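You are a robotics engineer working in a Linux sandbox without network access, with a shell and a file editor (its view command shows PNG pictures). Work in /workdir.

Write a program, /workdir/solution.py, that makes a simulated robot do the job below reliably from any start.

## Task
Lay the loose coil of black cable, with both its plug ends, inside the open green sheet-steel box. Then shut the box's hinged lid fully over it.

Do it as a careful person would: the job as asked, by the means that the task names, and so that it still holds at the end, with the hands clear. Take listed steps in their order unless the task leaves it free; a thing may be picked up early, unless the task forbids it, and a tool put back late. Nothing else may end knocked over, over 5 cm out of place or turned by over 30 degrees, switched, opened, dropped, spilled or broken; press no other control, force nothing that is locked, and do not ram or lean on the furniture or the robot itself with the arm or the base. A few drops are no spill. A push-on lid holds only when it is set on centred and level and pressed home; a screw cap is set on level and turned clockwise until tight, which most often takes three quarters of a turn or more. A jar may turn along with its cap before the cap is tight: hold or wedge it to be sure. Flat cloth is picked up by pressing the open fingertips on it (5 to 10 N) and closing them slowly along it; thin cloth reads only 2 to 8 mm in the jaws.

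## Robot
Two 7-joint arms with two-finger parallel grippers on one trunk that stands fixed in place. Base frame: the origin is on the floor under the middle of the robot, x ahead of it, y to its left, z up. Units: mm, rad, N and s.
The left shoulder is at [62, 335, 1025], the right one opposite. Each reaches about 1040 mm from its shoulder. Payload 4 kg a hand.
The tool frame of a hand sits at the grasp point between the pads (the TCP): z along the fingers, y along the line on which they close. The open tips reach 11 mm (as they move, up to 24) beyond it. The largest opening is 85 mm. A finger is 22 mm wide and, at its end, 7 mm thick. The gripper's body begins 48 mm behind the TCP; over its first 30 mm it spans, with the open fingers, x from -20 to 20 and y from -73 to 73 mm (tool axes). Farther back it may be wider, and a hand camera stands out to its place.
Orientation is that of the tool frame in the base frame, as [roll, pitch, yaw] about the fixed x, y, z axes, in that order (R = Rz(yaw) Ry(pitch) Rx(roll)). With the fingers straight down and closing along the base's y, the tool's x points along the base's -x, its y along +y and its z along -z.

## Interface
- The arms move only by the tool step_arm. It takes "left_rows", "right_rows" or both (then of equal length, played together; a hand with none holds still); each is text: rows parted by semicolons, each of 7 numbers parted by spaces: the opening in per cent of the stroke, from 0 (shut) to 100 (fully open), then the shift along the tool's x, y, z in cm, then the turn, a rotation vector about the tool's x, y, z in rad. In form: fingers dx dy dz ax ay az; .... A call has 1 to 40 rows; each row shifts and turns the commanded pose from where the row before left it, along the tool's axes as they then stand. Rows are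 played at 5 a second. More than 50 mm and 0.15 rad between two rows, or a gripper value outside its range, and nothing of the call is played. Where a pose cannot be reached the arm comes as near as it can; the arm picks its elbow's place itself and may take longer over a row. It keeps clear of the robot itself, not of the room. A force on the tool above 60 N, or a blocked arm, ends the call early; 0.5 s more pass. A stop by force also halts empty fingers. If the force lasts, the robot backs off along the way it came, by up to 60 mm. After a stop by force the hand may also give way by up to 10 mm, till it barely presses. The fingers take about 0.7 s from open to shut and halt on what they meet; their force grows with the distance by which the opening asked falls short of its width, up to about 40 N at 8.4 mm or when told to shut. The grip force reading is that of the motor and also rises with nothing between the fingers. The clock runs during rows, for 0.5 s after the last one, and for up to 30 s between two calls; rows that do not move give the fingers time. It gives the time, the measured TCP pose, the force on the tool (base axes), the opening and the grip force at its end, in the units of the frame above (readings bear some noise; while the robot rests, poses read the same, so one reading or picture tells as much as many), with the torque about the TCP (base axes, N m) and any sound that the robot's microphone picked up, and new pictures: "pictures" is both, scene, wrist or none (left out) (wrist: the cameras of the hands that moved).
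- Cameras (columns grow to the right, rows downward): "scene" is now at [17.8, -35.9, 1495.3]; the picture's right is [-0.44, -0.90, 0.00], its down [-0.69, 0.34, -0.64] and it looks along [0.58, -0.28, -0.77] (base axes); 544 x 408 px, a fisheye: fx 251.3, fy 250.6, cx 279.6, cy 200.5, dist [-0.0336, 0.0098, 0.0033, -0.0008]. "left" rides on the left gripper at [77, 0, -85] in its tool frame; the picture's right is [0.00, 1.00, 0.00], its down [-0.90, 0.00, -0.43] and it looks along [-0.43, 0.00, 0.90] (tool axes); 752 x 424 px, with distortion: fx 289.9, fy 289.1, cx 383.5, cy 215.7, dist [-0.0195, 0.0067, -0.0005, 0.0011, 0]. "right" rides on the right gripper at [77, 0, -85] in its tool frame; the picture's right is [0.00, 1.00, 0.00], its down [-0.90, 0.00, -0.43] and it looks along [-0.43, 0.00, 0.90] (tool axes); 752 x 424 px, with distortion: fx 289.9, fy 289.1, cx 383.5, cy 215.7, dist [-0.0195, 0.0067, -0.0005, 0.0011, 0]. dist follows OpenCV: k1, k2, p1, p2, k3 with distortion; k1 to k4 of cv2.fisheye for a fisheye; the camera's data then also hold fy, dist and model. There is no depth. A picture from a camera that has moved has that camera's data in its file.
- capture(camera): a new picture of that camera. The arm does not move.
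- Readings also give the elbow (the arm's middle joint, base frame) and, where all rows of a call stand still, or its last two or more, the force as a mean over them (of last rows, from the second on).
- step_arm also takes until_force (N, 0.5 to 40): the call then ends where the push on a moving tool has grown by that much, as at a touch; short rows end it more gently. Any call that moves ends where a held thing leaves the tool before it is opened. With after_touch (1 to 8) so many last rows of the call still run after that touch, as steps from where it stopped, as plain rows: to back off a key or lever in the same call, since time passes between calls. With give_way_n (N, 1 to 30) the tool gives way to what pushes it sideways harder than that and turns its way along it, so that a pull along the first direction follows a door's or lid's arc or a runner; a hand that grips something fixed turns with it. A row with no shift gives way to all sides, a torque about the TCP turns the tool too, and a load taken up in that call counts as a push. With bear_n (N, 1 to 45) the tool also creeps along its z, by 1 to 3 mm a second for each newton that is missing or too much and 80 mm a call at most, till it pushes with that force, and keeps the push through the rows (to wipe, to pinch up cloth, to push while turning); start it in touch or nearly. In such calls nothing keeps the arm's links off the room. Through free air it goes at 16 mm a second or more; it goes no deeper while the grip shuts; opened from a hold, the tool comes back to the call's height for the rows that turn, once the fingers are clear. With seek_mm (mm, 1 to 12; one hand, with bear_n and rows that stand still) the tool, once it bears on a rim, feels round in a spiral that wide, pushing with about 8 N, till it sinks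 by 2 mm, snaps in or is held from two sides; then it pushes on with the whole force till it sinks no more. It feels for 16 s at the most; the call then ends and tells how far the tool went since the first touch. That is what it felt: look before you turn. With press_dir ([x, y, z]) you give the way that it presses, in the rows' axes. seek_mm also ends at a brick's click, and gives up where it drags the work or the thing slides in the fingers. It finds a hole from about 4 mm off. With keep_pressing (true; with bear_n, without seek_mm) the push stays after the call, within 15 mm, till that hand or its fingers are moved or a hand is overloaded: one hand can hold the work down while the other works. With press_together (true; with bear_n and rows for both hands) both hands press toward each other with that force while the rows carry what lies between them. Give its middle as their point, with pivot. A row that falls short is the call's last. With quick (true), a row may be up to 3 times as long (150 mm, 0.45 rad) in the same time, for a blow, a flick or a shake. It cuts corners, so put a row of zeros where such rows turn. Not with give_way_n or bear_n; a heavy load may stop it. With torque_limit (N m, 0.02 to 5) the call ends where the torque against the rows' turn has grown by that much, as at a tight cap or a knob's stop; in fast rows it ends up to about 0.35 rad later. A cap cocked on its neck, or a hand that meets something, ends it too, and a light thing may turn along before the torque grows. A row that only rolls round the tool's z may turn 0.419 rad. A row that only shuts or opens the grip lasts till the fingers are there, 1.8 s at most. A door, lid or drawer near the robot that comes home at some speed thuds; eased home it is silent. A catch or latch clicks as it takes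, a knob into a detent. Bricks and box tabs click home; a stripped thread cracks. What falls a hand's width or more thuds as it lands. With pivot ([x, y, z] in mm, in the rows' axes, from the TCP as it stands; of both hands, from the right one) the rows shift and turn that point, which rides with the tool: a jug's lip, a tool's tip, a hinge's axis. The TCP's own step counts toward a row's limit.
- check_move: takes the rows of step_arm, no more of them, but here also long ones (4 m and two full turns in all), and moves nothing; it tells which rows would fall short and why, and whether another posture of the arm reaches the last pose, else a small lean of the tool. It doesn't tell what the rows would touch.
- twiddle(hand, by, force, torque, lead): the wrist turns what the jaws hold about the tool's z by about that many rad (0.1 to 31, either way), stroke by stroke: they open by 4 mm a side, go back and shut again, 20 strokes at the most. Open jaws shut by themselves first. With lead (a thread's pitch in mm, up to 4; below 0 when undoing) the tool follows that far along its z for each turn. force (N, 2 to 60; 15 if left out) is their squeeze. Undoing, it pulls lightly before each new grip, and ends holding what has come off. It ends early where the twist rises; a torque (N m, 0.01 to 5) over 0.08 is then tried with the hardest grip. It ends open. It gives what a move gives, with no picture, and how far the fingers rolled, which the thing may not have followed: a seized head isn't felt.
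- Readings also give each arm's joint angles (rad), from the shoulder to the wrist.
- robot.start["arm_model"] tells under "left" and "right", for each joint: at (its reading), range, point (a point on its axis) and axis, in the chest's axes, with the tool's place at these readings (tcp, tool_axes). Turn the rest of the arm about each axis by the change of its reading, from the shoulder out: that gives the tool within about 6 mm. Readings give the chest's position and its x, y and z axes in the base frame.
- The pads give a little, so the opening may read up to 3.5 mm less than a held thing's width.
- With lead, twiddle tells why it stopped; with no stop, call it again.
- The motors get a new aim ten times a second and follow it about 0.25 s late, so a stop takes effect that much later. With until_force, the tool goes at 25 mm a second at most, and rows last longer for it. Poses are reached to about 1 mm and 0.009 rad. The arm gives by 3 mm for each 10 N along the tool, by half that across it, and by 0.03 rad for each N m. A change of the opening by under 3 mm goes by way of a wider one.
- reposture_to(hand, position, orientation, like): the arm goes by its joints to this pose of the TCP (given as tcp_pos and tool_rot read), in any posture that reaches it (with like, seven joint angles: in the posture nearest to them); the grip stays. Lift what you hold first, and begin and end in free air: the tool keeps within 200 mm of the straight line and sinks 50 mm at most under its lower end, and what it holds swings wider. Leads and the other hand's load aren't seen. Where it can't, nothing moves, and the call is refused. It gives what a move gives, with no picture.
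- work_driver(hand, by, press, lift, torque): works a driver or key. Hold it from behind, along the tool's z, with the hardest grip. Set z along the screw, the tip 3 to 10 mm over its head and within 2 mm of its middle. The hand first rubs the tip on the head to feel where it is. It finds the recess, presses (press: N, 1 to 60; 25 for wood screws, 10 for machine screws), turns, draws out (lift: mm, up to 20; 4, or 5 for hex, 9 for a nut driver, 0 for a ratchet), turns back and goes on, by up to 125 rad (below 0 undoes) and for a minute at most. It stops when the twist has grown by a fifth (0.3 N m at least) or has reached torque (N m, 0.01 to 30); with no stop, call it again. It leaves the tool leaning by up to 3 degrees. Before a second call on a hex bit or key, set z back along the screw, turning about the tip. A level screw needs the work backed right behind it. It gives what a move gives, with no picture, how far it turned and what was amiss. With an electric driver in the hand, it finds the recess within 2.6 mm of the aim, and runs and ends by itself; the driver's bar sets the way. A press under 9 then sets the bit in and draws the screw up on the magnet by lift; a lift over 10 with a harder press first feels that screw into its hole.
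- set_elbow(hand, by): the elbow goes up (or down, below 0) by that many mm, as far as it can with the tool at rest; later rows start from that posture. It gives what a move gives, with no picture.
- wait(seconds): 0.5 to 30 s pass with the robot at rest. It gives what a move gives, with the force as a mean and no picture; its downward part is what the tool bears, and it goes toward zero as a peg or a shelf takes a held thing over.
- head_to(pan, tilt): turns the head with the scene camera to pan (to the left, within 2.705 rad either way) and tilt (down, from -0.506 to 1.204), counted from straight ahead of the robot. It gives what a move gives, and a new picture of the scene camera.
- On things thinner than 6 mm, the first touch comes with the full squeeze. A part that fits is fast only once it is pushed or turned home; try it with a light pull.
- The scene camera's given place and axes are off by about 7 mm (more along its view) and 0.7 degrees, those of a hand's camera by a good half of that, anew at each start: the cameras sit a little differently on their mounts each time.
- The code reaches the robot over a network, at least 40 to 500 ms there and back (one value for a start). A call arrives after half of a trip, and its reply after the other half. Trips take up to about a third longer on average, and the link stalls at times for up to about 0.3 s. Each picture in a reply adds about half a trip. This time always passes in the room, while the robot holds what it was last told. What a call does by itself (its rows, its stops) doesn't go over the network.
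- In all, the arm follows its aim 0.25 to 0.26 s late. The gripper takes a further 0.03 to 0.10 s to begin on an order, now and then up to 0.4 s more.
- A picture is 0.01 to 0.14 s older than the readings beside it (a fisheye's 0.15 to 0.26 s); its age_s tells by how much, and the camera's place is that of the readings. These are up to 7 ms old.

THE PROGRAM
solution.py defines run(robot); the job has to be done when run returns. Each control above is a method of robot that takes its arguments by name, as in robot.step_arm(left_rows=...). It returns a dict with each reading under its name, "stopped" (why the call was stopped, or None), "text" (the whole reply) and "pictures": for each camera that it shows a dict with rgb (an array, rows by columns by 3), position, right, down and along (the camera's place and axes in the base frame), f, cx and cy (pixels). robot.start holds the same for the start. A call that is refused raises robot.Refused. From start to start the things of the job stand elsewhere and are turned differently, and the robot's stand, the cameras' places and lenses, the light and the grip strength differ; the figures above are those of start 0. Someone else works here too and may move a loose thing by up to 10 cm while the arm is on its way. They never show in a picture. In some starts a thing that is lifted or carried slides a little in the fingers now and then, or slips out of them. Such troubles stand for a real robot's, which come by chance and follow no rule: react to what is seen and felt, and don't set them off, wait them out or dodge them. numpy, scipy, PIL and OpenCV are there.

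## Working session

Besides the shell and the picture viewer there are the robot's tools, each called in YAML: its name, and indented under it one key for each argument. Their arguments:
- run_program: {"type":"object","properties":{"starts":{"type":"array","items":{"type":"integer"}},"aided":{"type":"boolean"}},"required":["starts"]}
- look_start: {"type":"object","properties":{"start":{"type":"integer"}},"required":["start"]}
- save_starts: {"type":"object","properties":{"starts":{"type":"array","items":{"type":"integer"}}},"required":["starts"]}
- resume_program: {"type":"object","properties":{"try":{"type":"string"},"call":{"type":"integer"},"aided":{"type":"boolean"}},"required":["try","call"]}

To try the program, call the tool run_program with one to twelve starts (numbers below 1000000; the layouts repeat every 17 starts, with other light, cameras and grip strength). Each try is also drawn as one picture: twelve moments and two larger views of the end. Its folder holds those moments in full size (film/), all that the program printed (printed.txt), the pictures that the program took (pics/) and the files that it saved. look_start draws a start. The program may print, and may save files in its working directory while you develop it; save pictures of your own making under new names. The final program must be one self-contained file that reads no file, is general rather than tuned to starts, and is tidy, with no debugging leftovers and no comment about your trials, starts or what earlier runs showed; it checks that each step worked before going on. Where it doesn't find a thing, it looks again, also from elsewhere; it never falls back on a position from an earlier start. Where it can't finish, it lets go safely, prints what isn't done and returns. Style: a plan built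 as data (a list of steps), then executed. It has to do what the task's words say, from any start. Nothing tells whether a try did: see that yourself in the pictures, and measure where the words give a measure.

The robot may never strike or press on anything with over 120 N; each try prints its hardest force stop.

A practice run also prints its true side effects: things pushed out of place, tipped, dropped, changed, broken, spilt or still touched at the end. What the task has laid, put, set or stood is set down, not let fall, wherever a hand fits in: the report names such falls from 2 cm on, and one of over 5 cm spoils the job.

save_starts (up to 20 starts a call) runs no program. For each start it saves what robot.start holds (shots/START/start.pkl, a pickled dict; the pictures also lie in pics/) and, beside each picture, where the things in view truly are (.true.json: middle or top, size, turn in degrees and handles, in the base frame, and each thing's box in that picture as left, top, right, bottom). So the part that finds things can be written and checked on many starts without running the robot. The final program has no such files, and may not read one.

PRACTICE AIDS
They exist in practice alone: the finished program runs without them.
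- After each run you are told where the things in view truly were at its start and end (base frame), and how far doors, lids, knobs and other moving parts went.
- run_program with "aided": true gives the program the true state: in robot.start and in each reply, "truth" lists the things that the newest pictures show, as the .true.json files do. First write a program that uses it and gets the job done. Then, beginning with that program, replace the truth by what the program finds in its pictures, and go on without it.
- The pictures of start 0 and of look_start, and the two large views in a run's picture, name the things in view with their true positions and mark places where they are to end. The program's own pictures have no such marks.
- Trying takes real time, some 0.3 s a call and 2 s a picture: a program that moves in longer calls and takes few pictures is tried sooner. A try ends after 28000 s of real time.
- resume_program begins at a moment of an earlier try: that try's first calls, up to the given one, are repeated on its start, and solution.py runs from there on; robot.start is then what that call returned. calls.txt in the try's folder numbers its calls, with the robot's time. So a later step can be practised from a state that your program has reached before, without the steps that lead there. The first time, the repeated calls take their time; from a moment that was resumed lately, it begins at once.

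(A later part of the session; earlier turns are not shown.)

```bash
cd /workdir; cat src/10_head.py src/20_see.py src/21_box.py
```

```text
"""Lay the coiled cable in the green steel box, then shut the box's lid.

Units are mm, rad and N. A pose is a 4 x 4 matrix in the base frame.
Box frame: origin under its middle, x along it, y toward the hinge, z up.
Lid frame: origin on the hinge, the box's axes when shut.
Cable frame: origin in the middle of the coil, x toward the plugs, z across the coil.
"""
from collections import Counter, namedtuple
from itertools import product

import cv2
import numpy as np
from scipy.ndimage import map_coordinates
from scipy.optimize import least_squares, minimize
from scipy.spatial.transform import Rotation

X, Y, Z = np.eye(3)

# The box and its lid.
HALF_LENGTH, HALF_WIDTH, HEIGHT, WALL = 105.0, 70.0, 75.0, 3.0
HINGE = np.array([0.0, 72.0, 76.0])
LID_OPEN = np.radians(105)
LID_DEPTH = 142.0
HANDLE = np.array([40.0, -117.0, 29.0])  # an end of the handle's bar, in the lid frame

# The cable.
COIL_RADIUS, BUNDLE_RADIUS = 27.5, 7.0
PLUG_START, PLUG_END, PLUG_SIDE = 53.0, 88.0, 12.0

# The hands.
STROKE = 85.0
PINCH_OPENING = 42.0
RELEASE_OPENING = 32.0
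HANDLE_OPENING = 50.0
TIP_REACH = 24.5  # of nearly shut fingers, beyond the TCP
CAMERA_PLACE = np.array([77.0, 0.0, -85.0])
CAMERA_VIEW = np.array([-0.43, 0.0, 0.90])


class Setback(Exception):
    """A step did not work."""


# ---------------------------------------------------------------- geometry

def unit(v):
    return v / (np.linalg.norm(v, axis=-1, keepdims=True) + 1e-9)


def pose(position=(0, 0, 0), turn=(0, 0, 0)):
    """The pose with this position and rotation vector."""
    result = np.eye(4)
    result[:3, :3] = cv2.Rodrigues(np.asarray(turn, float))[0]
    result[:3, 3] = position
    return result


def aimed(position, z, x_near):
    """The pose with this z axis whose x axis is nearest to x_near."""
    z = unit(np.asarray(z, float))
    x = unit(x_near - z * (x_near @ z))
    result = pose(position)
    result[:3, :3] = np.column_stack([x, np.cross(z, x), z])
    return result


def inverse(frame):
    return np.linalg.inv(frame)


def apply(frame, points):
    return np.asarray(points, float) @ frame[:3, :3].T + frame[:3, 3]


def shifted(frame, by):
    return pose(by) @ frame


def turned(frame, turn, about):
    """The frame, turned by a rotation vector of the base frame about a point."""
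    return pose(about, turn) @ shifted(frame, -about)


def turn_between(a, b):
    """The rotation vector from a to b, in a's axes."""
    return Rotation.from_matrix(a[:3, :3].T @ b[:3, :3]).as_rotvec()


def distance(a, b):
    return np.linalg.norm(a[:3, 3] - b[:3, 3])


def heading(frame):
    return np.arctan2(frame[1, 0], frame[0, 0])


def tilt(frame):
    return np.arccos(min(1.0, abs(frame[2, 2])))


def wrapped(angle):
    return (angle + np.pi) % (2 * np.pi) - np.pi


def track(poses, step, turn_step):
    """Closely spaced poses on the straight lines through the given ones, less the first."""
    result = []
    for a, b in zip(poses, poses[1:]):
        turn = turn_between(a, b)
        count = int(np.ceil(max(distance(a, b) / step, np.linalg.norm(turn) / turn_step, 1)))
        for share in np.arange(1, count + 1) / count:
            result.append(shifted(a @ pose(turn=turn * share), (b[:3, 3] - a[:3, 3]) * share))
    return result


def line(a, b, step):
    a, b = np.asarray(a, float), np.asarray(b, float)
    return np.linspace(a, b, int(np.linalg.norm(b - a) / step) + 2)


def sheet(corner, side_a, side_b, step):
    return (line(corner, np.add(corner, side_a), step)[:, None]
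            + line((0, 0, 0), side_b, step)).reshape(-1, 3)


def gap_to_blocks(points, blocks):
    """The least distance from the points to blocks given as (low corner, high corner)."""
    outside = np.maximum(blocks[:, None, 0] - points, points - blocks[:, None, 1])
    return np.sqrt((np.maximum(outside, 0) ** 2).sum(-1).min())


# ---------------------------------------------------------------- the shapes of things

def tip_reach(opening):
    """How far the fingertips reach beyond the TCP; they swing forward as they shut."""
    return 24.5 - (opening - 10) ** 2 / 417


def finger_blocks(opening):
    """Blocks in the tool frame that hold the two fingers with their links."""
    half, tip = opening / 2, tip_reach(opening)
    spans = [(11, half, half + 7, tip - 38, tip), (10, half, half + 13, tip - 38, tip - 7),
             (19, half, half + 16, tip - 58, tip - 38), (14, half, half + 32, tip - 58, tip - 44),
             (20, half / 2, half + 16, -60, tip - 58), (14, half, 50 + 0.55 * half, -52, tip - 58),
             (20, 0, 63 + half / 4, -78, -52)]
    return np.sort([[(-x, side * inner, back), (x, side * outer, front)]
                    for x, inner, outer, back, front in spans for side in (-1, 1)], axis=1)


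def hand_blocks(opening):
    """The fingers' blocks, and those of the gripper's body, the wrist and the camera."""
    return np.vstack([finger_blocks(opening), [[(-42, -70, -115), (42, 70, -78)],
                                               [(-48, -48, -350), (48, 48, -115)],
                                               [(40, -60, -125), (98, 60, -74)]]])


CABLE_BLOCKS = np.array([[(-35, -19, -7), (PLUG_END, 19, 7)],
                         [(-19, -36, -7), (19, 36, 7)],
                         [(-29, -29, -7), (29, 29, 7)]], float)
CABLE_OUTLINE = np.array(
    [(35 * np.cos(a), 35 * np.sin(a), 0) for a in np.radians(np.arange(0, 360, 20))]
    + [(PLUG_END, -19, 0), (PLUG_END, 19, 0)])


class Box:
    """Where the box stands and how far its lid is open."""

    def __init__(self, x, y, z, yaw, angle=LID_OPEN):
        self.values = np.array([x, y, z, yaw, angle], float)
        self.frame = pose((x, y, z), Z * yaw)
        self.bench, self.angle = z, angle
        self._surface = None

    def at(self, x, y, z):
        return apply(self.frame, (x, y, z))

    def lid(self, angle=None):
        return self.frame @ pose(HINGE, -X * (self.angle if angle is None else angle))

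    def surface(self):
        """Points all over the walls, the lid and the handle."""
        if self._surface is None:
            a, b, up = HALF_LENGTH - WALL / 2, HALF_WIDTH - WALL / 2, Z * HEIGHT
            walls = [sheet((-a, s * b, 0), 2 * a * X, up, 9) for s in (-1, 1)]
            walls += [sheet((s * a, -b, 0), 2 * b * Y, up, 9) for s in (-1, 1)]
            lid = [sheet((-HALF_LENGTH, 0, 0), 2 * HALF_LENGTH * X, -LID_DEPTH * Y, 9),
                   line(HANDLE * (-1, 1, 1), HANDLE, 9)]
            self._surface = np.vstack([apply(self.frame, np.vstack(walls)),
                                       apply(self.lid(), np.vstack(lid))])
        return self._surface

    def gap(self, poses, blocks):
        """How near blocks that ride with these poses come to the box."""
        return min(gap_to_blocks(apply(inverse(p), self.surface()), blocks) for p in poses)

    def room(self, cable):
        """How far the whole cable is inside the walls; below 0 where part of it is outside."""
        outline = apply(inverse(self.frame) @ cable, CABLE_OUTLINE)
        return np.min((HALF_LENGTH - WALL, HALF_WIDTH - WALL) - np.abs(outline[:, :2]))

    def holds(self, cable):
        top = apply(cable, CABLE_OUTLINE)[:, 2].max() + BUNDLE_RADIUS
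        return self.room(cable) > -8 and top < self.bench + HEIGHT - 3


# ---------------------------------------------------------------- seeing
# A wire is the model of a thing's edges: an array of points along them, paired with
# points 1 mm farther along. A pose is found by making its wire lie on a picture's edges.

def wire(segments, step):
    parts = [(line(a, b, step), unit(np.subtract(b, a, dtype=float))) for a, b in segments]
    return np.concatenate([(points, points + along) for points, along in parts], axis=1)


def hoop(radius, height, count):
    angles = np.linspace(0, 2 * np.pi, count, endpoint=False) + np.array([[0], [1 / radius]])
    return np.stack([radius * np.cos(angles), radius * np.sin(angles), height + 0 * angles], -1)


def loop(corners):
    return list(zip(corners, np.roll(corners, 1, axis=0)))


def rectangle(x, y, z):
    return np.array([(-x, -y, z), (x, -y, z), (x, y, z), (-x, y, z)], float)


def pad_wire(opening):
    half, tip = opening / 2, tip_reach(opening)
    edges = np.array([[(-11, half, tip), (11, half, tip)],
                      [(11, half, tip), (11, half + 7, tip)],
                      [(11, half + 1, tip - 37), (11, half + 7, tip - 37)],
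                      [(-11, half, tip), (-11, half, tip - 37)],
                      [(11, half + 1, tip), (11, half + 1, tip - 37)],
                      [(11, half + 7, tip), (11, half + 7, tip - 37)]])
    across = np.vstack([edges[:3], edges[:3] * (1, -1, 1)])
    along = np.vstack([edges[3:], edges[3:] * (1, -1, 1)])
    return np.hstack([wire(across, 1), wire(along, 3)])


def many_poses(positions, turns):
    result = np.tile(np.eye(4), (len(positions), 1, 1))
    result[:, :3, :3] = Rotation.from_rotvec(turns).as_matrix()
    result[:, :3, 3] = positions
    return result


def placed(frames, model):
    """The model's points in each of the frames."""
    points = model.reshape(-1, 3) @ frames[:, :3, :3].swapaxes(1, 2) + frames[:, None, :3, 3]
    return points.reshape(len(frames), *model.shape)


def best_fit(score, start, spread, rounds=12, count=160):
    """The values near start that score best, and their score: sample, and narrow in on the best."""
    random = np.random.default_rng(0)
    middle, scatter = np.array(start, float), np.diag(spread)
    for _ in range(rounds):
        samples = middle + random.normal(size=(count, len(scatter))) @ scatter
        best = samples[np.argsort(score(samples))[-count // 8:]]
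        middle, scatter = best.mean(0), (best - middle) / np.sqrt(len(best))
    return middle, score(middle[None])[0]


class View:
    """A picture with its camera's data, its edges and its green parts."""

    def __init__(self, picture):
        self.lens = picture
        self.place = np.array(picture["position"], float)
        self.axes = np.array([picture[key] for key in ("right", "down", "along")], float)
        rgb = picture["rgb"].astype(np.float32)
        self.unhidden = np.ones(rgb.shape[:2], np.float32)

        red, green, blue = cv2.split(np.log(cv2.GaussianBlur(rgb, (0, 0), 1.0) + 8))
        lit = rgb.sum(2) > 30
        tints = [tint - np.median(tint[lit]) for tint in (green - 0.8 * red - 0.2 * blue, green - blue)]
        self.greenness = np.clip((np.minimum(tints[0], tints[1] + 0.08) - 0.05) / 0.03, -1, 1)

        # Each pixel's edge direction, its angle doubled so that the edge's sign drops out.
        layers = np.dstack([np.log(cv2.GaussianBlur(rgb, (0, 0), 0.5) + 10).mean(2), tints[0]])
        gx, gy = cv2.Scharr(layers, cv2.CV_32F, 1, 0), cv2.Scharr(layers, cv2.CV_32F, 0, 1)
        energy = (gx ** 2 + gy ** 2).sum(2)
        self.edges = np.dstack([(gy ** 2 - gx ** 2).sum(2), -2 * (gx * gy).sum(2)])
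        self.edges /= (energy + 4 * np.median(energy[lit]) + 1e-6)[..., None]

    def project(self, points):
        """The pixel (column, row) of each point."""
        local = (np.asarray(points) - self.place).astype(np.float32) @ self.axes.T.astype(np.float32)
        x, y, z = np.moveaxis(local, -1, 0)
        k = [float(value) for value in self.lens["dist"]]
        if self.lens["model"] == "fisheye":
            off_axis = np.hypot(x, y) + 1e-6
            angle = np.arctan2(off_axis, z)
            scale = angle * np.polyval(k[3::-1] + [1], angle ** 2) / off_axis
            a, b = x * scale, y * scale
        else:
            depth = np.maximum(z, 0.4 * np.hypot(x, y) + 1)
            x, y = x / depth, y / depth
            r2 = x * x + y * y
            scale = 1 + r2 * (k[0] + r2 * (k[1] + r2 * k[4])) + 2 * (k[2] * y + k[3] * x)
            a, b = x * scale + k[3] * r2, y * scale + k[2] * r2
        return np.stack([self.lens["cx"] + self.lens["f"] * a,
                         self.lens["cy"] + self.lens["fy"] * b], -1).astype(np.float32)

    @staticmethod
    def sample(image, pixels):
        """The image's values at a table of pixels; 0 outside it."""
        return np.concatenate([cv2.remap(image, pixels[first:first + 30000], None, cv2.INTER_LINEAR)
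                               for first in range(0, len(pixels), 30000)])

    def hide(self, frame, blocks):
        """Leave out of account what these blocks hide."""
        for block in blocks:
            corners = apply(frame, list(product(*block.T)))
            cv2.fillConvexPoly(self.unhidden, cv2.convexHull(self.project(corners).astype(np.int32)), 0)
        self.unhidden = cv2.erode(self.unhidden, np.ones((5, 5)))
        self.edges *= self.unhidden[..., None]
        self.greenness *= self.unhidden

    def support(self, wires, blur=1.2, curved=False):
        """For each wire's points, from -1 to 1: how well the picture's edges run along it there.

        For a curved wire, what a straight edge would give as well is not counted.
        """
        pixels = self.project(wires)
        across, down = np.moveaxis(unit(pixels[:, 1] - pixels[:, 0]), -1, 0)
        wanted = np.stack([across ** 2 - down ** 2, 2 * across * down], -1)
        if curved:
            wanted -= wanted.mean(1, keepdims=True)
        return (self.sample(cv2.GaussianBlur(self.edges, (0, 0), blur), pixels[:, 0]) * wanted).sum(-1)


class HandCamera:
    """Finds how far a hand's camera sits off its given place, from where it sees the finger pads."""

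    SHIFTS = np.array([a * X + b * Y + c * CAMERA_VIEW
                       for a, b, c in product(range(-13, 14), range(-12, 13), range(-16, 17, 2))])

    def __init__(self):
        self.votes = np.zeros(len(self.SHIFTS))
        self.shift = np.zeros(3)

    def view(self, picture, tool, opening):
        view = View(picture)
        if opening > 25:
            wires = apply(tool, pad_wire(opening) - self.SHIFTS[:, None, None])
            self.votes += view.support(wires, 1.0).mean(1)
            weights = np.exp(100 * (self.votes - self.votes.max()) / max(1, 2 * self.votes.max()))
            self.shift = weights @ self.SHIFTS / weights.sum()
        view.place += tool[:3, :3] @ self.shift
        view.hide(tool, finger_blocks(opening))
        return view


# ---------------------------------------------------------------- finding the box

BODY_CORNERS = np.vstack([rectangle(HALF_LENGTH, HALF_WIDTH, z) for z in (0, HEIGHT)])
LID_CORNERS = rectangle(HALF_LENGTH, LID_DEPTH / 2, 2) - LID_DEPTH / 2 * Y
RIM, FOOT = (rectangle(HALF_LENGTH - WALL / 2, HALF_WIDTH - WALL / 2, z) for z in (HEIGHT, 1))
BODY_WIRE = wire(loop(RIM) + loop(FOOT) + list(zip(FOOT, RIM)), 8)
LID_WIRE = np.hstack([wire(loop(LID_CORNERS)[:3], 8),
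                      wire([(HANDLE * (-0.8, 1, 1) + side * Y, HANDLE * (0.8, 1, 1) + side * Y)
                            for side in (-3.5, 3.5)], 3)])


def box_frames(values):
    """The frames of body and lid for rows of x, y, z, yaw and the lid's angle."""
    body = many_poses(values[:, :3], values[:, 3:4] * Z)
    return body, body @ many_poses(np.tile(HINGE, (len(values), 1)), -values[:, 4:5] * X)


def outline_sums(view, values, image):
    """For each row of box values, the sum of the image within the box's outline."""
    image = cv2.resize(image, None, fx=0.5, fy=0.5, interpolation=cv2.INTER_AREA)
    body, lid = box_frames(values)
    sums = []
    for shapes in zip(view.project(placed(body, BODY_CORNERS)), view.project(placed(lid, LID_CORNERS))):
        inside = np.zeros_like(image)
        for corners in shapes:
            cv2.fillConvexPoly(inside, cv2.convexHull((corners * 4).astype(np.int32)), 1, shift=3)
        sums.append(np.vdot(inside, image))
    return np.array(sums)


def fit_outline(views, start, spread):
    """The box values whose outline takes in the most green and the least of anything else."""
    weights = [(np.linalg.norm(view.place - start[:3]) / view.lens["f"]) ** 2 for view in views]
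    return best_fit(lambda values: sum(weight * outline_sums(view, values, view.greenness)
                                       for weight, view in zip(weights, views)), start, spread, count=96)


def green_share(view, box):
    """The share of the box's outline that is green, or 0 if too little of it is in the picture."""
    green, seen = (outline_sums(view, box.values[None], image)[0] for image in (view.greenness, view.unhidden))
    return (1 + green / seen) / 2 if seen > 150 else 0.0


def locate_box(views):
    """The open box, roughly, wherever it stands within reach; None if it isn't seen."""
    spots = np.array(list(product(range(200, 1101, 20), range(-800, 801, 20), range(600, 1001, 40))), float)
    green = 0
    for view in views:
        sigma = 50 * view.lens["f"] / np.linalg.norm(view.place - spots.mean(0))
        blurred = cv2.GaussianBlur(np.maximum(view.greenness, 0), (0, 0), sigma)
        green = green + view.sample(blurred, view.project(spots[:, None] + HEIGHT * Z))[:, 0]
    fits = [fit_outline(views, np.r_[spots[np.argmax(green)], yaw, LID_OPEN], (40, 40, 40, 0.4, 0))
            for yaw in np.arange(6) * np.pi / 3]
    box = Box(*max(fits, key=lambda fit: fit[1])[0])
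    return box if max(green_share(view, box) for view in views) > 0.6 else None


def fit_box(box, view, shift=0, rise=0, swing=0):
    """The box as a close view shows it, or None. It may have moved, risen and swung its lid by about so much."""
    def score(values):
        body, lid = box_frames(values)
        return view.support(np.concatenate([placed(body, BODY_WIRE), placed(lid, LID_WIRE)], 2), blur).mean(1)

    spread = np.array([shift, shift, rise, shift / 200, swing])
    fine = np.minimum(spread, (4, 4, 4, 0.03, 0.05))
    fits = []
    for values in (box.values, fit_outline([view], box.values, spread)[0]):
        for blur, share in ((3.0, 1), (1.2, 0.4)):
            values, fit = best_fit(score, values, fine * share, rounds=8)
        fits.append((fit, values))
    fit, values = max(fits, key=lambda entry: entry[0])
    found = Box(*values)
    found.fit = fit
    return found
```

```bash
cd /workdir; cat src/30_arm.py src/40_plan.py
```

```text
# ---------------------------------------------------------------- the arms

class Arm:
    """One arm: its kinematics, its latest readings and its moves."""

    JOINT_MARGIN = 0.15
    STRETCH = 728.0  # from the shoulder to the wrist, with the elbow still a little bent

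    def __init__(self, rig, name):
        self.rig, self.name = rig, name
        start = rig.robot.start
        model = start["arm_model"][name]
        chest = pose(start["chest position"])
        chest[:3, :3] = np.transpose(start["chest axes"])
        self.model_angles = np.array(model["at"])
        self.low, self.high = np.transpose(model["range"])
        self.points = apply(chest, model["point"])
        self.axes = unit(np.array(model["axis"]) @ chest[:3, :3].T)
        tool_x, _, tool_z = np.array(model["tool_axes"])
        self.model_tool = chest @ aimed(model["tcp"], tool_z, tool_x)
        self.shoulder = self.points[1]
        self.wrist = apply(inverse(self.model_tool), self.points[5])
        self.opening = STROKE

    def reading(self, what):
        return np.array(self.rig.readings[f"{self.name}_{what}"], float)

    @property
    def tool(self):
        turn = Rotation.from_euler("xyz", self.reading("tool_rot")).as_rotvec()
        return pose(self.reading("tcp_pos"), turn)

    @property
    def angles(self):
        return self.reading("joint angles")

    @property
    def width(self):
        return float(self.reading("width"))

    def forward(self, angles):
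        """The tool's pose and each joint's point and axis at these joint angles."""
        frame, points, axes = np.eye(4), [], []
        for point, axis, turn in zip(self.points, self.axes, angles - self.model_angles):
            points.append(apply(frame, point))
            axes.append(frame[:3, :3] @ axis)
            joint = pose(point, axis * turn)
            joint[:3, 3] -= joint[:3, :3] @ point
            frame = frame @ joint
        return frame @ self.model_tool, np.array(points), np.array(axes)

    def stretch(self, tool):
        return np.linalg.norm(apply(tool, self.wrist) - self.shoulder)

    def solve(self, goal, angles):
        """Joint angles near the given ones that reach the goal, or None.

        The freedom of the elbow is used to keep the joints off their ends.
        """
        if self.stretch(goal) > self.STRETCH:
            return None
        for round_ in range(40):
            tool, points, axes = self.forward(angles)
            error = np.r_[(goal[:3, 3] - tool[:3, 3]) / 300, tool[:3, :3] @ turn_between(tool, goal)]
            if round_ and np.abs(error).max() < 2e-3:
                return angles if np.min(self.slack(angles)) > self.JOINT_MARGIN else None
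            jacobian = np.vstack([np.cross(axes, tool[:3, 3] - points).T / 300, axes.T])
            ease = np.maximum(0, 0.6 - self.slack(angles)) * np.sign(self.low + self.high - 2 * angles)
            ease *= 0.5 * (round_ < 4)
            step = ease + jacobian.T @ np.linalg.solve(jacobian @ jacobian.T + 1e-3 * np.eye(6),
                                                       error - jacobian @ ease)
            angles = angles + step * min(1, 0.5 / (np.abs(step).max() + 1e-9))
        return None

    def slack(self, angles):
        return np.minimum(angles - self.low, self.high - angles)

    def posture(self, goal):
        """Joint angles with the elbow up that reach the goal, or None."""
        reach = apply(goal, self.wrist) - self.shoulder
        bend = 2 * np.arccos(min(0.98, np.linalg.norm(reach) / 735))
        seed = np.array([np.arctan2(reach[1], reach[0]) * self.axes[0, 2],
                         np.arccos(unit(reach)[2]) - 0.42 * bend, 0, bend, 0, 0, 0])
        for joint, column in ((4, 2), (5, 2), (6, 0)):
            tool, _, axes = self.forward(seed)
            have = np.cross(axes[5], axes[4]) if joint == 4 else tool[:3, column]
            want = goal[:3, column] - axes[joint] * (axes[joint] @ goal[:3, column])
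            seed[joint] = np.arctan2(np.cross(have, want) @ axes[joint], have @ want)
            if joint == 4:
                seed[joint] = wrapped(2 * seed[joint]) / 2
        return self.solve(goal, seed)

    def follows(self, angles, poses):
        """The joint angles after going through these poses, or None if the arm can't."""
        for goal in track([self.forward(angles)[0], *poses], 60, 0.3):
            angles = self.solve(goal, angles)
            if angles is None:
                return None
        return angles

    def play(self, rows, **options):
        """Play rows, in as many calls as they take; tells why they were stopped, if they were."""
        for first in range(0, len(rows), 40):
            text = ";".join(" ".join(f"{v:.5f}" for v in (100 * self.opening / STROKE, *row))
                            for row in rows[first:first + 40])
            reply = self.rig.call("step_arm", **{f"{self.name}_rows": text}, **options)
            if reply["stopped"]:
                return reply["stopped"]
        return None

    def run_through(self, poses, step, turn_step, **options):
        way = [self.tool, *track([self.tool, *poses], step, turn_step)]
        return self.play([(*apply(inverse(a), b[:3, 3]) / 10, *turn_between(a, b))
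                          for a, b in zip(way, way[1:])], **options)

    def move(self, *poses, step=30, turn_step=0.12):
        """Go through the poses on straight lines, and check the arrival."""
        stopped = self.run_through(poses, step, turn_step)
        if stopped:
            raise Setback(f"the {self.name} hand was {stopped}")
        if distance(self.tool, poses[-1]) > 10 or np.linalg.norm(turn_between(self.tool, poses[-1])) > 0.1:
            raise Setback(f"the {self.name} hand fell short of its goal")

    def feel(self, *poses, force, step=4):
        """Go slowly through the poses till the hand meets something; tells whether it did."""
        stopped = self.run_through(poses, step, 0.05, until_force=force)
        if stopped and "as much as was asked" not in stopped:
            raise Setback(f"the {self.name} hand was {stopped}")
        return bool(stopped)

    def grip(self, opening):
        self.opening = opening
        self.play([np.zeros(6)] * 4)

    def raised(self, tool, height):
        """A pose in free air over the given one, drawn in toward the shoulder as reach needs."""
        tool = shifted(tool, Z * max(0, height - tool[2, 3]))
        inward = unit((self.shoulder - apply(tool, self.wrist)) * (1, 1, 0))
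        for _ in range(40):
            if self.stretch(tool) < 670:
                break
            tool = shifted(tool, 10 * inward)
        return tool

    def swing(self, goal, angles):
        """Go by the joints to a pose in free air."""
        orientation = Rotation.from_matrix(goal[:3, :3]).as_euler("xyz")
        reply = self.rig.call("reposture_to", hand=self.name, position=goal[:3, 3].tolist(),
                              orientation=orientation.tolist(), like=angles.tolist())
        if reply["stopped"] or distance(self.tool, goal) > 15:
            raise Setback(f"the {self.name} arm did not reach its new posture")


# ---------------------------------------------------------------- planning

CARRY_HEIGHT = 25.0  # of the cable over the bench
RIM_CLEARANCE = 22.0  # of the cable over the box's rim
HOVER = 75.0  # of the open fingers over the coil, for a close look
SAFE_GAP = 7.0

Transfer = namedtuple("Transfer", "arm around side lean hover")
Route = namedtuple("Route", "to_box over goal inside")


def pinch(cable, around, side, lean=np.zeros(3)):
    """The tool pose that pinches the coil's bundle, one finger inside the coil and one outside."""
    spoke = cable @ pose(turn=Z * around)
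    middle = apply(spoke, COIL_RADIUS * X)
    tangent = spoke[:3, 1]
    down = -Z + lean if tilt(cable) < 0.3 else -Z + tangent * tangent[2] * 0.5 + lean
    closing = unit(np.cross(down, tangent))
    tool = aimed(middle, down, side * np.cross(closing, down))
    return tool @ pose(Z * (BUNDLE_RADIUS - 1 - TIP_REACH))


def leans(arm, point):
    """Upright first, then ever more leaning away from the shoulder, which adds reach."""
    outward = unit((point - arm.shoulder) * (1, 1, 0))
    return [outward * np.tan(np.radians(degrees)) for degrees in (0, 7, 14)]


def places_in_box(arm, box, hold):
    """Poses of the cable on the box's floor that the hand can give it, the best first.

    hold is the tool's pose in the cable's frame.
    """
    facing_front = heading(box.frame) - np.pi / 2 - heading(hold)
    for lean, twist in product(leans(arm, box.at(0, 0, 0)), (0, 0.25, -0.25, 0.5, -0.5)):
        flat = pose(box.at(0, 0, WALL + BUNDLE_RADIUS), Z * (facing_front + twist))
        outline = apply(inverse(box.frame) @ flat, CABLE_OUTLINE)[:, :2]
        options = []
        for shift in np.arange(-30, 31, 6):
            cable = shifted(flat, box.frame[:3, :2] @ ((shift, 0) - (outline.min(0) + outline.max(0)) / 2))
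            cable = turned(cable, np.cross(-Z, lean), cable[:3, 3])
            tool = cable @ hold
            if box.room(cable) > 12 and arm.stretch(shifted(tool, Z * (HEIGHT + RIM_CLEARANCE))) < arm.STRETCH:
                gap = box.gap([tool, shifted(tool, 40 * Z)], hand_blocks(RELEASE_OPENING))
                options.append((min(gap, box.room(cable) - 6), cable))
        margin, cable = max(options, key=lambda option: option[0], default=(0, None))
        if margin > SAFE_GAP:
            yield cable


def sweep(start, end, long_way):
    """Poses from start to end that turn about the vertical, the short or the long way round."""
    turn = wrapped(heading(end) - heading(start))
    if long_way:
        turn -= np.sign(turn) * 2 * np.pi
    count = int(abs(turn) / 0.4) + 1
    return [shifted(turned(start, Z * turn * share, start[:3, 3]), (end[:3, 3] - start[:3, 3]) * share)
            for share in np.arange(1, count) / count] + [end]


def at_height(cable, height):
    """The cable's pose, moved up or down till its lowest point is at this height."""
    return shifted(cable, Z * (height + BUNDLE_RADIUS - apply(cable, CABLE_OUTLINE)[:, 2].min()))


def near_end(box):
    """Which end of the box, along its x, faces the robot."""
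    return -1.0 if box.frame[:2, 0] @ box.frame[:2, 3] > 0 else 1.0


def routes_into_box(arm, box, cable, hold):
    """Ways for the cable into the box: low over the bench, then up and over the near end."""
    end, low, high = near_end(box), box.bench + CARRY_HEIGHT, box.bench + HEIGHT + RIM_CLEARANCE
    for goal in places_in_box(arm, box, hold):
        above = at_height(goal, high)
        if box.room(cable) > -8:
            lifted = at_height(cable, low + 10)
            yield Route([lifted], sweep(lifted, at_height(goal, low + 10), False), goal, True)
            continue
        along = apply(inverse(box.frame) @ goal, CABLE_OUTLINE)[:, 0] * end
        brink = shifted(above, box.frame[:3, 0] * end * (HALF_LENGTH + 12 - along.min()))
        for height, run_up, long_way in product((low, high), (25, 90), (False, True)):
            lifted = at_height(cable, height)
            before = at_height(shifted(brink, box.frame[:3, 0] * end * run_up), height)
            yield Route([lifted, *sweep(lifted, before, long_way), brink], [above], goal, True)


def routes_to_bench(arm, box, cable, hold):
    """Ways for the cable to the bench in front of the box's near end, where either hand reaches it."""
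    low, high = box.bench + CARRY_HEIGHT, box.bench + HEIGHT + RIM_CLEARANCE
    for height, turn in product((low, high), (0, 0.7, -0.7, 1.5, -1.5)):
        lifted = at_height(cable, max(height, apply(cable, CABLE_OUTLINE)[:, 2].min() + 15))
        above = turned(lifted, Z * turn, lifted[:3, 3])
        above[:2, 3] = box.at(near_end(box) * (HALF_LENGTH + 150), 20, 0)[:2]
        yield Route([lifted], sweep(lifted, above, False), at_height(above, box.bench), False)


def workable(arm, angles, box, cable, hold, routes):
    """The first of the routes that the arm can follow with hand and cable clear of the box."""
    for route in routes(arm, box, cable, hold):
        way = track([*route.to_box, *route.over, route.goal], 20, 0.2)
        tools = [p @ hold for p in way]
        if (max(arm.stretch(p) for p in tools) < arm.STRETCH
                and box.gap(way, CABLE_BLOCKS) > min(SAFE_GAP, box.gap([cable], CABLE_BLOCKS) - 2)
                and box.gap(tools, hand_blocks(2 * BUNDLE_RADIUS)) > SAFE_GAP / 2
                and arm.follows(angles, [p @ hold for p in (*route.to_box, *route.over, route.goal)]) is not None):
            return route
    return None


def plan_transfer(arms, box, cable):
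    """The hand and the pinch that take the cable into the box or, failing that, to a better spot."""
    arounds = np.radians([180, 155, 205, 130, 230, 105, 255, 80, 280])
    best = None
    for routes, leaning in ((routes_into_box, 0), (routes_to_bench, 0), (routes_into_box, 1),
                            (routes_to_bench, 1), (routes_to_bench, 2)):
        for around in arounds:
            for arm, side in product(arms, (1, -1)):
                lean = leans(arm, cable[:3, 3])[leaning]
                tool = pinch(cable, around, side, lean)
                hover = shifted(tool, HOVER * Z)
                if box.gap(track([hover, tool], 20, 1), hand_blocks(PINCH_OPENING)) < SAFE_GAP:
                    continue
                angles = arm.posture(hover)
                route = angles is not None and workable(arm, angles, box, cable, inverse(cable) @ tool, routes)
                if route:
                    way = [cable, *route.to_box, *route.over]
                    cost = sum(np.linalg.norm(turn_between(a, b)) for a, b in zip(way, way[1:]))
                    cost += 30 * tilt(route.goal)
                    if best is None or cost < best[0]:
                        best = cost, Transfer(arm, around, side, lean, hover)
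            if best:
                return best[1]
    raise Setback("neither hand can get at the cable")


def handle_grip(box, end, angle, back=0.0):
    """The tool pose that holds the handle at one end, coming along the hinge and a little downward."""
    along = -end * X * np.cos(0.35) - Z * np.sin(0.35)
    point = (HANDLE - 6 * X) * (end, 1, 1)
    return box.lid(angle) @ aimed(point - back * along, along, Z)


def off_the_lid(box, end):
    """The poses by which the hand leaves the handle of the shut lid."""
    return [handle_grip(box, end, 0, 45), shifted(handle_grip(box, end, 0, 75), 70 * Z)]


def plan_lid(arms, box):
    """The hand, and the end of the handle, with which the lid can be led all the way down."""
    for end, arm in product((near_end(box), -near_end(box)), arms):
        angles = arm.posture(handle_grip(box, end, box.angle, 160))
        arc = [handle_grip(box, end, angle) for angle in np.linspace(box.angle, 0, 12)]
        if angles is not None and arm.follows(angles, arc + off_the_lid(box, end)) is not None:
            return arm, end
    raise Setback("neither hand can lead the lid down")


def vantage(target, bearing, reach, pitch):
    """The tool pose whose camera sees the target, clear of the fingers, from this side and distance."""
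    side = np.cos(bearing) * X + np.sin(bearing) * Y
    camera = target + reach * (np.sin(pitch) * side + np.cos(pitch) * Z)
    lean = pitch - 0.25
    return aimed(camera, -np.sin(lean) * side - np.cos(lean) * Z, side) @ pose(-CAMERA_PLACE)
```

```bash
cd /workdir; cat src/50_job.py; cat mk_aided.sh; for f in dev/aid.py dev/log.py dev/drop.py dev/shots.py dev/see.py dev/data.py; do echo "#### $f"; cat $f; done
```

```text
# ---------------------------------------------------------------- the job

class Job:
    """What is known of the things, and the steps of the job."""

    def __init__(self, robot):
        self.robot = robot
        self.readings = dict(robot.start)
        self.arms = [Arm(self, "right"), Arm(self, "left")]
        self.camera_shift = {}
        self.views = []
        self.box = self.cable = None
        self.transfer = self.route = self.hold = self.lid_end = None

    # ---- means

    def call(self, control, **arguments):
        try:
            reply = getattr(self.robot, control)(**arguments)
        except self.robot.Refused as why:
            raise Setback(f"{control} was refused: {why}") from why
        self.readings.update(reply)
        return reply

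    def look(self, camera):
        view = View(self.call("capture", camera=camera)["pictures"][camera])
        view.truth = self.readings.get("truth")
        return view

    def rise(self, arm):
        """Take the hand up into free air."""
        height = self.box.bench + 340
        straight_up = [shifted(arm.tool, Z * by) for by in range(0, int(height - arm.tool[2, 3]), 10)]
        reachable = [tool for tool in straight_up if arm.stretch(tool) < arm.STRETCH - 8]
        goal = arm.raised(arm.tool, height)
        if distance(arm.tool, goal) > 15:
            arm.move(*reachable[-1:], goal)

    def park(self, arm):
        """Swing the arm out to its own side."""
        bearing = 0.5 * np.sign(arm.shoulder[1]) * arm.axes[0, 2]
        angles = np.array([bearing, 0.1, 0, 1.45, 0, 1.59, np.clip(arm.angles[6], -2.7, 2.7)])
        goal = arm.forward(angles)[0]
        if distance(arm.tool, goal) > 40:
            self.rise(arm)
            arm.swing(goal, angles)

    def travel(self, arm, goal, opening):
        """Bring an empty hand to a pose, with the other one out of its way."""
        for other in self.arms:
            if other is not arm:
                self.park(other)
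        self.arm = arm
        angles, straight = arm.posture(goal), arm.follows(arm.angles, [goal])
        if angles is None:
            raise Setback(f"the {arm.name} hand can't reach there")
        near_or_high = distance(arm.tool, goal) < 150 or max(arm.tool[2, 3], goal[2, 3]) > self.box.bench + 190
        if (straight is None or np.abs(straight - angles).max() > 1.0 or not near_or_high
                or self.box.gap(track([arm.tool, goal], 30, 0.2), hand_blocks(STROKE)) < 15):
            self.rise(arm)
            ready = arm.raised(goal, self.box.bench + 340)
            ready_angles = arm.follows(angles, [ready])
            arm.swing(ready, angles if ready_angles is None else ready_angles)
        arm.opening = opening
        arm.move(goal)

    def look_at(self, target, reach, pitch, bearings):
        """A hand camera's view of the target from the first of these sides that can be had, or None."""
        arms = sorted(self.arms, key=lambda arm: arm is not self.arm)
        for arm, bearing in product(arms, bearings):
            goal = vantage(target, bearing, reach, pitch)
            if arm.posture(goal) is not None and self.box.gap([goal], hand_blocks(STROKE)) > 25:
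                self.travel(arm, goal, STROKE)
                return self.look(arm.name)
        return None

    def front_bearings(self):
        return heading(self.box.frame) - np.pi / 2 + np.array([0, -0.7, 0.7, -1.4, 1.4])

    def check_hold(self):
        if not 9 < self.arm.width < 24:
            raise Setback("the cable is not in the fingers")

    def let_go(self):
        """Set down or ease down whatever the hand holds, and draw the hand back."""
        arm = self.arm
        if self.hold is not None:
            self.cable = arm.tool @ inverse(self.hold)
            self.hold = None
            if arm.width > 6:
                arm.feel(shifted(arm.tool, Z * (self.box.bench + 15 - arm.tool[2, 3])), force=3)
                arm.grip(RELEASE_OPENING)
        if self.box is not None and arm.tool[2, 3] < self.box.bench + 60:
            arm.move(shifted(arm.tool, Z * (self.box.bench + 100 - arm.tool[2, 3])))

    # ---- steps

    def find_box(self):
        self.views = [self.look(camera) for camera in ("scene", "left", "right")]
        self.box = locate_box(self.views)
        view = self.look_at(self.box.at(0, 0, 60), 330, 0.45, self.front_bearings())
        self.box = fit_box(self.box, [view])
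        self.views.append(view)

    def find_cable(self):
        if not self.views:
            self.views = [self.look_at(self.cable[:3, 3], 300, 0.25, heading(self.arm.tool) + np.array([0, -0.7, 0.7, -1.4, 1.4]))]
        self.cable, self.views = locate_cable(self.views, self.box) , []
        if self.cable is None:
            raise Setback("the cable is not to be seen")

    def reach_for_cable(self):
        self.transfer = plan = plan_transfer(self.arms, self.box, self.cable)
        self.travel(plan.arm, plan.hover, PINCH_OPENING)
        self.views = [self.look(plan.arm.name)]
        cable = locate_cable(self.views, self.box)
        if cable is None:
            self.views = []
            raise Setback("the cable is no longer there")
        if distance(cable, self.cable) > 25 or abs(wrapped(heading(cable) - heading(self.cable))) > 0.4:
            raise Setback("the cable lies elsewhere now")
        self.cable, self.views = cable, []

    def pinch_cable(self):
        arm, plan = self.arm, self.transfer
        tool = pinch(self.cable, plan.around, plan.side, plan.lean)
        arm.move(shifted(tool, 45 * Z), shifted(tool, 25 * Z))
        self.look(arm.name)
        if arm.feel(shifted(tool, -9 * Z), force=4):
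            if arm.tool[2, 3] > tool[2, 3] + 3:
                raise Setback("a finger came down on something")
            arm.move(shifted(arm.tool, 2.6 * Z))
        arm.grip(0)
        self.hold = inverse(self.cable) @ arm.tool
        self.look(arm.name)
        self.check_hold()

    def carry_cable(self):
        arm, box = self.arm, self.box
        for routes in (routes_into_box, routes_to_bench):
            self.route = route = workable(arm, arm.angles, box, self.cable, self.hold, routes)
            if route:
                break
        else:
            raise Setback("there is no clear way for the cable")
        arm.move(route.to_box[0] @ self.hold, step=15)
        self.check_hold()
        self.look(arm.name)
        if route.to_box[1:]:
            arm.move(*[p @ self.hold for p in route.to_box[1:]], step=20, turn_step=0.1)
            self.check_hold()
            self.look(arm.name)
        arm.move(*[p @ self.hold for p in route.over], step=20, turn_step=0.1)
        self.check_hold()
        self.look(arm.name)

    def set_cable_down(self):
        arm, goal = self.arm, self.route.goal @ self.hold
        if not arm.feel(shifted(goal, -8 * Z), force=3):
            raise Setback("the cable did not come to rest")
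        self.check_hold()
        if arm.tool[2, 3] > goal[2, 3] + 15:
            raise Setback("the cable came down on something")
        self.cable, self.hold = arm.tool @ inverse(self.hold), None
        arm.grip(RELEASE_OPENING)
        arm.move(shifted(goal, Z * (HEIGHT + RIM_CLEARANCE)))
        if not self.route.inside:
            raise Setback("the cable has only been brought nearer")

    def check_cable(self):
        view = self.look_at(self.box.at(0, -10, 10), 270, 0.25, self.front_bearings())
        self.box = fit_box(self.box, [view])
        self.cable = locate_cable([view], self.box)
        if not self.box.holds(self.cable):
            raise Setback("the cable is not all in the box")

    def take_handle(self):
        arm, end = plan_lid(self.arms, self.box)
        self.travel(arm, handle_grip(self.box, end, self.box.angle, 160), HANDLE_OPENING)
        self.box = fit_box(self.box, [self.look(arm.name)])
        arm.move(handle_grip(self.box, end, self.box.angle, 80))
        self.box = fit_box(self.box, [self.look(arm.name)])
        if arm.feel(handle_grip(self.box, end, self.box.angle), force=4):
            raise Setback("the hand met something on its way to the handle")
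        arm.grip(0)
        self.lid_end = end
        if not 4 < arm.width < 13:
            raise Setback("the handle is not in the fingers")

    def ease_lid_down(self):
        arm, box, end = self.arm, self.box, self.lid_end
        marks = np.linspace(box.angle, np.radians(5), 4)
        for start, stop in zip(marks, marks[1:]):
            arm.move(*[handle_grip(box, end, angle) for angle in np.linspace(start, stop, 13)[1:]])
            if not 4 < arm.width < 13:
                raise Setback("the handle left the fingers")
        arm.feel(*[handle_grip(box, end, angle) for angle in np.radians(np.arange(4.7, -5, -0.3))], force=5)
        arm.grip(RELEASE_OPENING)
        arm.move(*off_the_lid(box, end))
        self.lid_end = None

    def check_lid(self):
        self.box = fit_box(Box(*self.box.values[:4], 0), [self.look(self.arm.name)])
        self.look("scene")
        if self.box.angle > 0.03:
            raise Setback("the lid is not shut")

    def clear_hands(self):
        for arm in self.arms:
            self.park(arm)


Step = namedtuple("Step", "what action back_to")

PLAN = [
    Step("find the box", Job.find_box, back_to=Job.find_box),
    Step("find the cable", Job.find_cable, back_to=Job.find_cable),
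    Step("reach for the cable", Job.reach_for_cable, back_to=Job.find_cable),
    Step("pinch the coil", Job.pinch_cable, back_to=Job.find_cable),
    Step("carry the cable over the box", Job.carry_cable, back_to=Job.find_cable),
    Step("set the cable down in the box", Job.set_cable_down, back_to=Job.find_cable),
    Step("see that the whole cable is inside", Job.check_cable, back_to=Job.find_cable),
    Step("take the lid by its handle", Job.take_handle, back_to=Job.take_handle),
    Step("ease the lid down", Job.ease_lid_down, back_to=Job.check_lid),
    Step("see that the lid is shut", Job.check_lid, back_to=Job.take_handle),
    Step("take the hands clear", Job.clear_hands, back_to=Job.clear_hands),
]
TRIES = 4  # for each step


def run(robot):
    job, failures, index = Job(robot), Counter(), 0
    actions = [step.action for step in PLAN]
    while index < len(PLAN):
        step = PLAN[index]
        try:
            step.action(job)
            index += 1
        except Setback as why:
            print(f"Could not {step.what}: {why}.")
            failures[index] += 1
            job.let_go()
            if failures[index] == TRIES:
                print("Not done: " + "; ".join(rest.what for rest in PLAN[index:]) + ".")
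                return
            index = actions.index(step.back_to)
    print("The cable lies in the box and the lid is shut.")
cat src/10_head.py dev/aid.py src/30_arm.py src/40_plan.py src/50_job.py dev/log.py > solution.py
#### dev/aid.py
# ---- development only: the true state stands in for perception
class View:
    def __init__(s,p): s.p=p
def _thing(views,name,key):
    for v in views[::-1]:
        for t in v.truth or []:
            if t['name']==name and key in t: return t
def locate_box(views):
    t=_thing(views,'steel battery box','top'); return Box(*t['top'][:2],780,np.radians(t['yaw']))
def fit_box(box,views):
    t=_thing(views,'steel battery box','centre') or _thing(views,'steel battery box','top'); l=_thing(views,'battery box lid','now')
    if not t: return box
    return Box(*(t.get('centre') or t['top'])[:2],780,np.radians(t['yaw']),np.radians(l['now']) if l else box.angle)
def locate_cable(views,box):
    t=_thing(views,'coiled cable','centre')
    if not t: return None
    if 12<t['tilt']<168: print('TILTED',t); return None
    return pose(t['centre'],Z*np.radians(t['yaw']))@pose(-21.3*X)
#### dev/log.py
# ---- development only: log every call, and keep pictures with their readings
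import pickle as _pk
np.set_printoptions(precision=1,suppress=True,linewidth=200)
_call=Job.call; _shots=[]; _log=open('log.txt','w'); _print=print
def note(*a): _print(*a,file=_log,flush=True)
def print(*a): note(*a); _print(*a)
def _logged(self,control,**kw):
    import sys
    r=_call(self,control,**kw); R=self.readings
    f=sys._getframe(1); who=[]
    while f and f.f_code.co_name!='run': who.append(f.f_code.co_name); f=f.f_back
    h='left' if 'left_rows' in kw else 'right' if 'right_rows' in kw else kw.get('hand')
    self.n=getattr(self,'n',0)+1
    if h: note('%3d %6.1f %s %s %s w%.1f F%s q%s %s %s'%(self.n,R['t'],who[-1],h[0],R[h+'_tcp_pos'],R[h+'_width'],R[h+'_wrist_force'],np.array(R[h+'_joint angles']),(r['stopped'] or '').split(';')[0][:90],[l[:100] for l in r['text'].split('\n') if l.startswith('heard') or 'reach' in l] or ''))
    if 'heard' in r['text']: _print(self.n,who[-1],[l for l in r['text'].split('\n') if l.startswith('heard')])
    for c,p in r.get('pictures',{}).items():
        T={}
        for t in r.get('truth',[]):
            if t['name'] in('coiled cable','steel battery box','battery box lid'): T.setdefault(t['name'],{}).update(t)
        k=T.get('coiled cable'); b=T.get('steel battery box'); l=T.get('battery box lid')
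        note('%3d        %s PIC %s'%(self.n,who[-1],c),k and (k['centre'],k['yaw'],k['tilt']),b and (b.get('centre') or b.get('top'),b['yaw']),l and l['now'])
        q=dict(p); q['png']=cv2.imencode('.png',q.pop('rgb'))[1]
        _shots.append(dict(n=self.n,step=who[-1],camera=c,pic=q,truth=T,hold=self.hold,box=None if self.box is None else self.box.values,readings={a:b for a,b in R.items() if a not in('pictures','truth','text','arm_model')}))
    return r
Job.call=_logged
_run=run
def run(robot):
    try: _run(robot)
    finally: _pk.dump(_shots,open('shots.pkl','wb'))
#### dev/drop.py
# ---- development only: let the cable go over the rim, and record how it comes to rest
def _drops(job):
    rng=np.random.default_rng(int(abs(job.robot.start['right_tcp_pos'][0]*1000+job.robot.start['left_tcp_pos'][1]*10)))
    job.find_box(); done=0
    for attempt in range(8):
        try:
            job.find_cable(); job.reach_for_cable(); job.pinch_cable()
            arm,box=job.arm,job.box
            was_in=box.room(job.cable)>-8
            if was_in:
                above=at_height(job.cable,box.bench+HEIGHT+RIM_CLEARANCE)
                goal=next(places_in_box(arm,box,job.hold)); top=at_height(goal,box.bench+HEIGHT+RIM_CLEARANCE)
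                arm.move(at_height(job.cable,box.bench+30)@job.hold, at_height(goal,box.bench+30)@job.hold, top@job.hold)
            else:
                route=workable(arm,arm.angles,box,job.cable,job.hold,routes_into_box)
                if not route: raise Setback('no route')
                arm.move(*[p@job.hold for p in route.to_box],step=20); top=route.over[-1]
            com=apply(top,(8,0,0)); u=apply(inverse(box.frame),com)[0]
            want=near_end(box)*HALF_LENGTH+rng.uniform(-45,45)
            spot=shifted(top,box.frame[:3,0]*(want-u))
            arm.move(shifted(spot,box.frame[:3,0]*near_end(box)*20)@job.hold,step=20)
            arm.opening=30; arm.move(spot@job.hold,step=10); job.hold=None; arm.grip(30)
            v=job.look(arm.name); t=_thing([v],'coiled cable','centre')
            print('DROP u=%.0f plugs toward %.0f'%(want,np.degrees(wrapped(heading(top)-heading(box.frame)))), t and (apply(inverse(box.frame),t['centre']).round(),t['yaw'],t['tilt']))
            note(t)
            target=box.at(near_end(box)*90,0,30); f=job.front_bearings()
            for reach,pitch,b in ((270,0.25,f),(270,0.7,f),(270,0.6,f[0]-np.array([1.5,1.2,0.9]))):
                v=job.look_at(target,reach,pitch,b) or v
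                t=_thing([v],'coiled cable','centre') or t
            done+=1
            if not t or 12<t['tilt']<168 or done==3: return
            job.views=[]; job.cable=pose(t['centre'])
        except Setback as why:
            print('setback',why); job.let_go(); job.views=[]
def _run(robot): _drops(Job(robot))
#### dev/shots.py
import pickle,glob,cv2,numpy as np
from scipy.spatial.transform import Rotation as _R
def load_run(d):
    S=pickle.load(open(d+'/shots.pkl','rb'))
    for s in S: s['run']=d.split('/')[-1]
    return S
def picture(s):
    p=dict(s['pic']); p['rgb']=cv2.imdecode(p.pop('png'),1); return p
def all_shots(pattern='/workdir/runs/0*'):
    out=[]
    for f in sorted(glob.glob(pattern+'/shots.pkl')):
        try: out+=load_run(f[:-10])
        except Exception as e: print('bad',f,e)
    return out
def tool_of(s,h=None):
    h=h or s['camera']; T=np.eye(4); T[:3,:3]=_R.from_euler('xyz',s['readings'][h+'_tool_rot']).as_matrix(); T[:3,3]=s['readings'][h+'_tcp_pos']; return T
def true_cable(s):
    t=s['truth'].get('coiled cable')
    if not t: return None
    a=np.radians(t['yaw']); T=np.eye(4); T[:3,:3]=_R.from_rotvec([0,0,a]).as_matrix(); T[:3,3]=np.array(t['centre'])-21.3*T[:3,0]; return T
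#### dev/see.py
import sys,time; sys.path.insert(0,'/workdir/dev')
from shots import *
import glob
exec(''.join(open(f).read() for f in sorted(glob.glob('/workdir/src/[12]*.py'))))
np.set_printoptions(precision=1,suppress=True,linewidth=190)
def draw(im,v,pts,c,k=1):
    for x,y in v.project(np.asarray(pts).reshape(-1,3)):
        if abs(x)<5000 and abs(y)<5000: cv2.circle(im,(int(((x+.5)*k-.5)*16),int(((y+.5)*k-.5)*16)),10,c,-1,cv2.LINE_AA,4)
def true_box(s):
    t=s['truth'].get('steel battery box'); l=s['truth'].get('battery box lid')
    if not t: return None
    return Box(*(t.get('centre') or t['top'])[:2],780,np.radians(t['yaw']),np.radians(l['now']) if l else LID_OPEN)
def views_of(S):
    cams={'left':HandCamera(),'right':HandCamera()}
    for s in S:
        if s['camera']=='scene': yield s,View(picture(s)),None
        else:
            c=cams[s['camera']]; yield s,c.view(picture(s),tool_of(s),s['readings'][s['camera']+'_width']),c
#### dev/data.py
import pickle,json,numpy as np,cv2
def start(s):
    st=pickle.load(open(f'/workdir/shots/{s}/start.pkl','rb')); T={}
    for c in ['scene','left','right']:
        for t in json.load(open(f'/workdir/shots/{s}/pics/000_{c}.true.json'))['things']:
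            T.setdefault(t['name'],{}).update(t)
    return st,T
```

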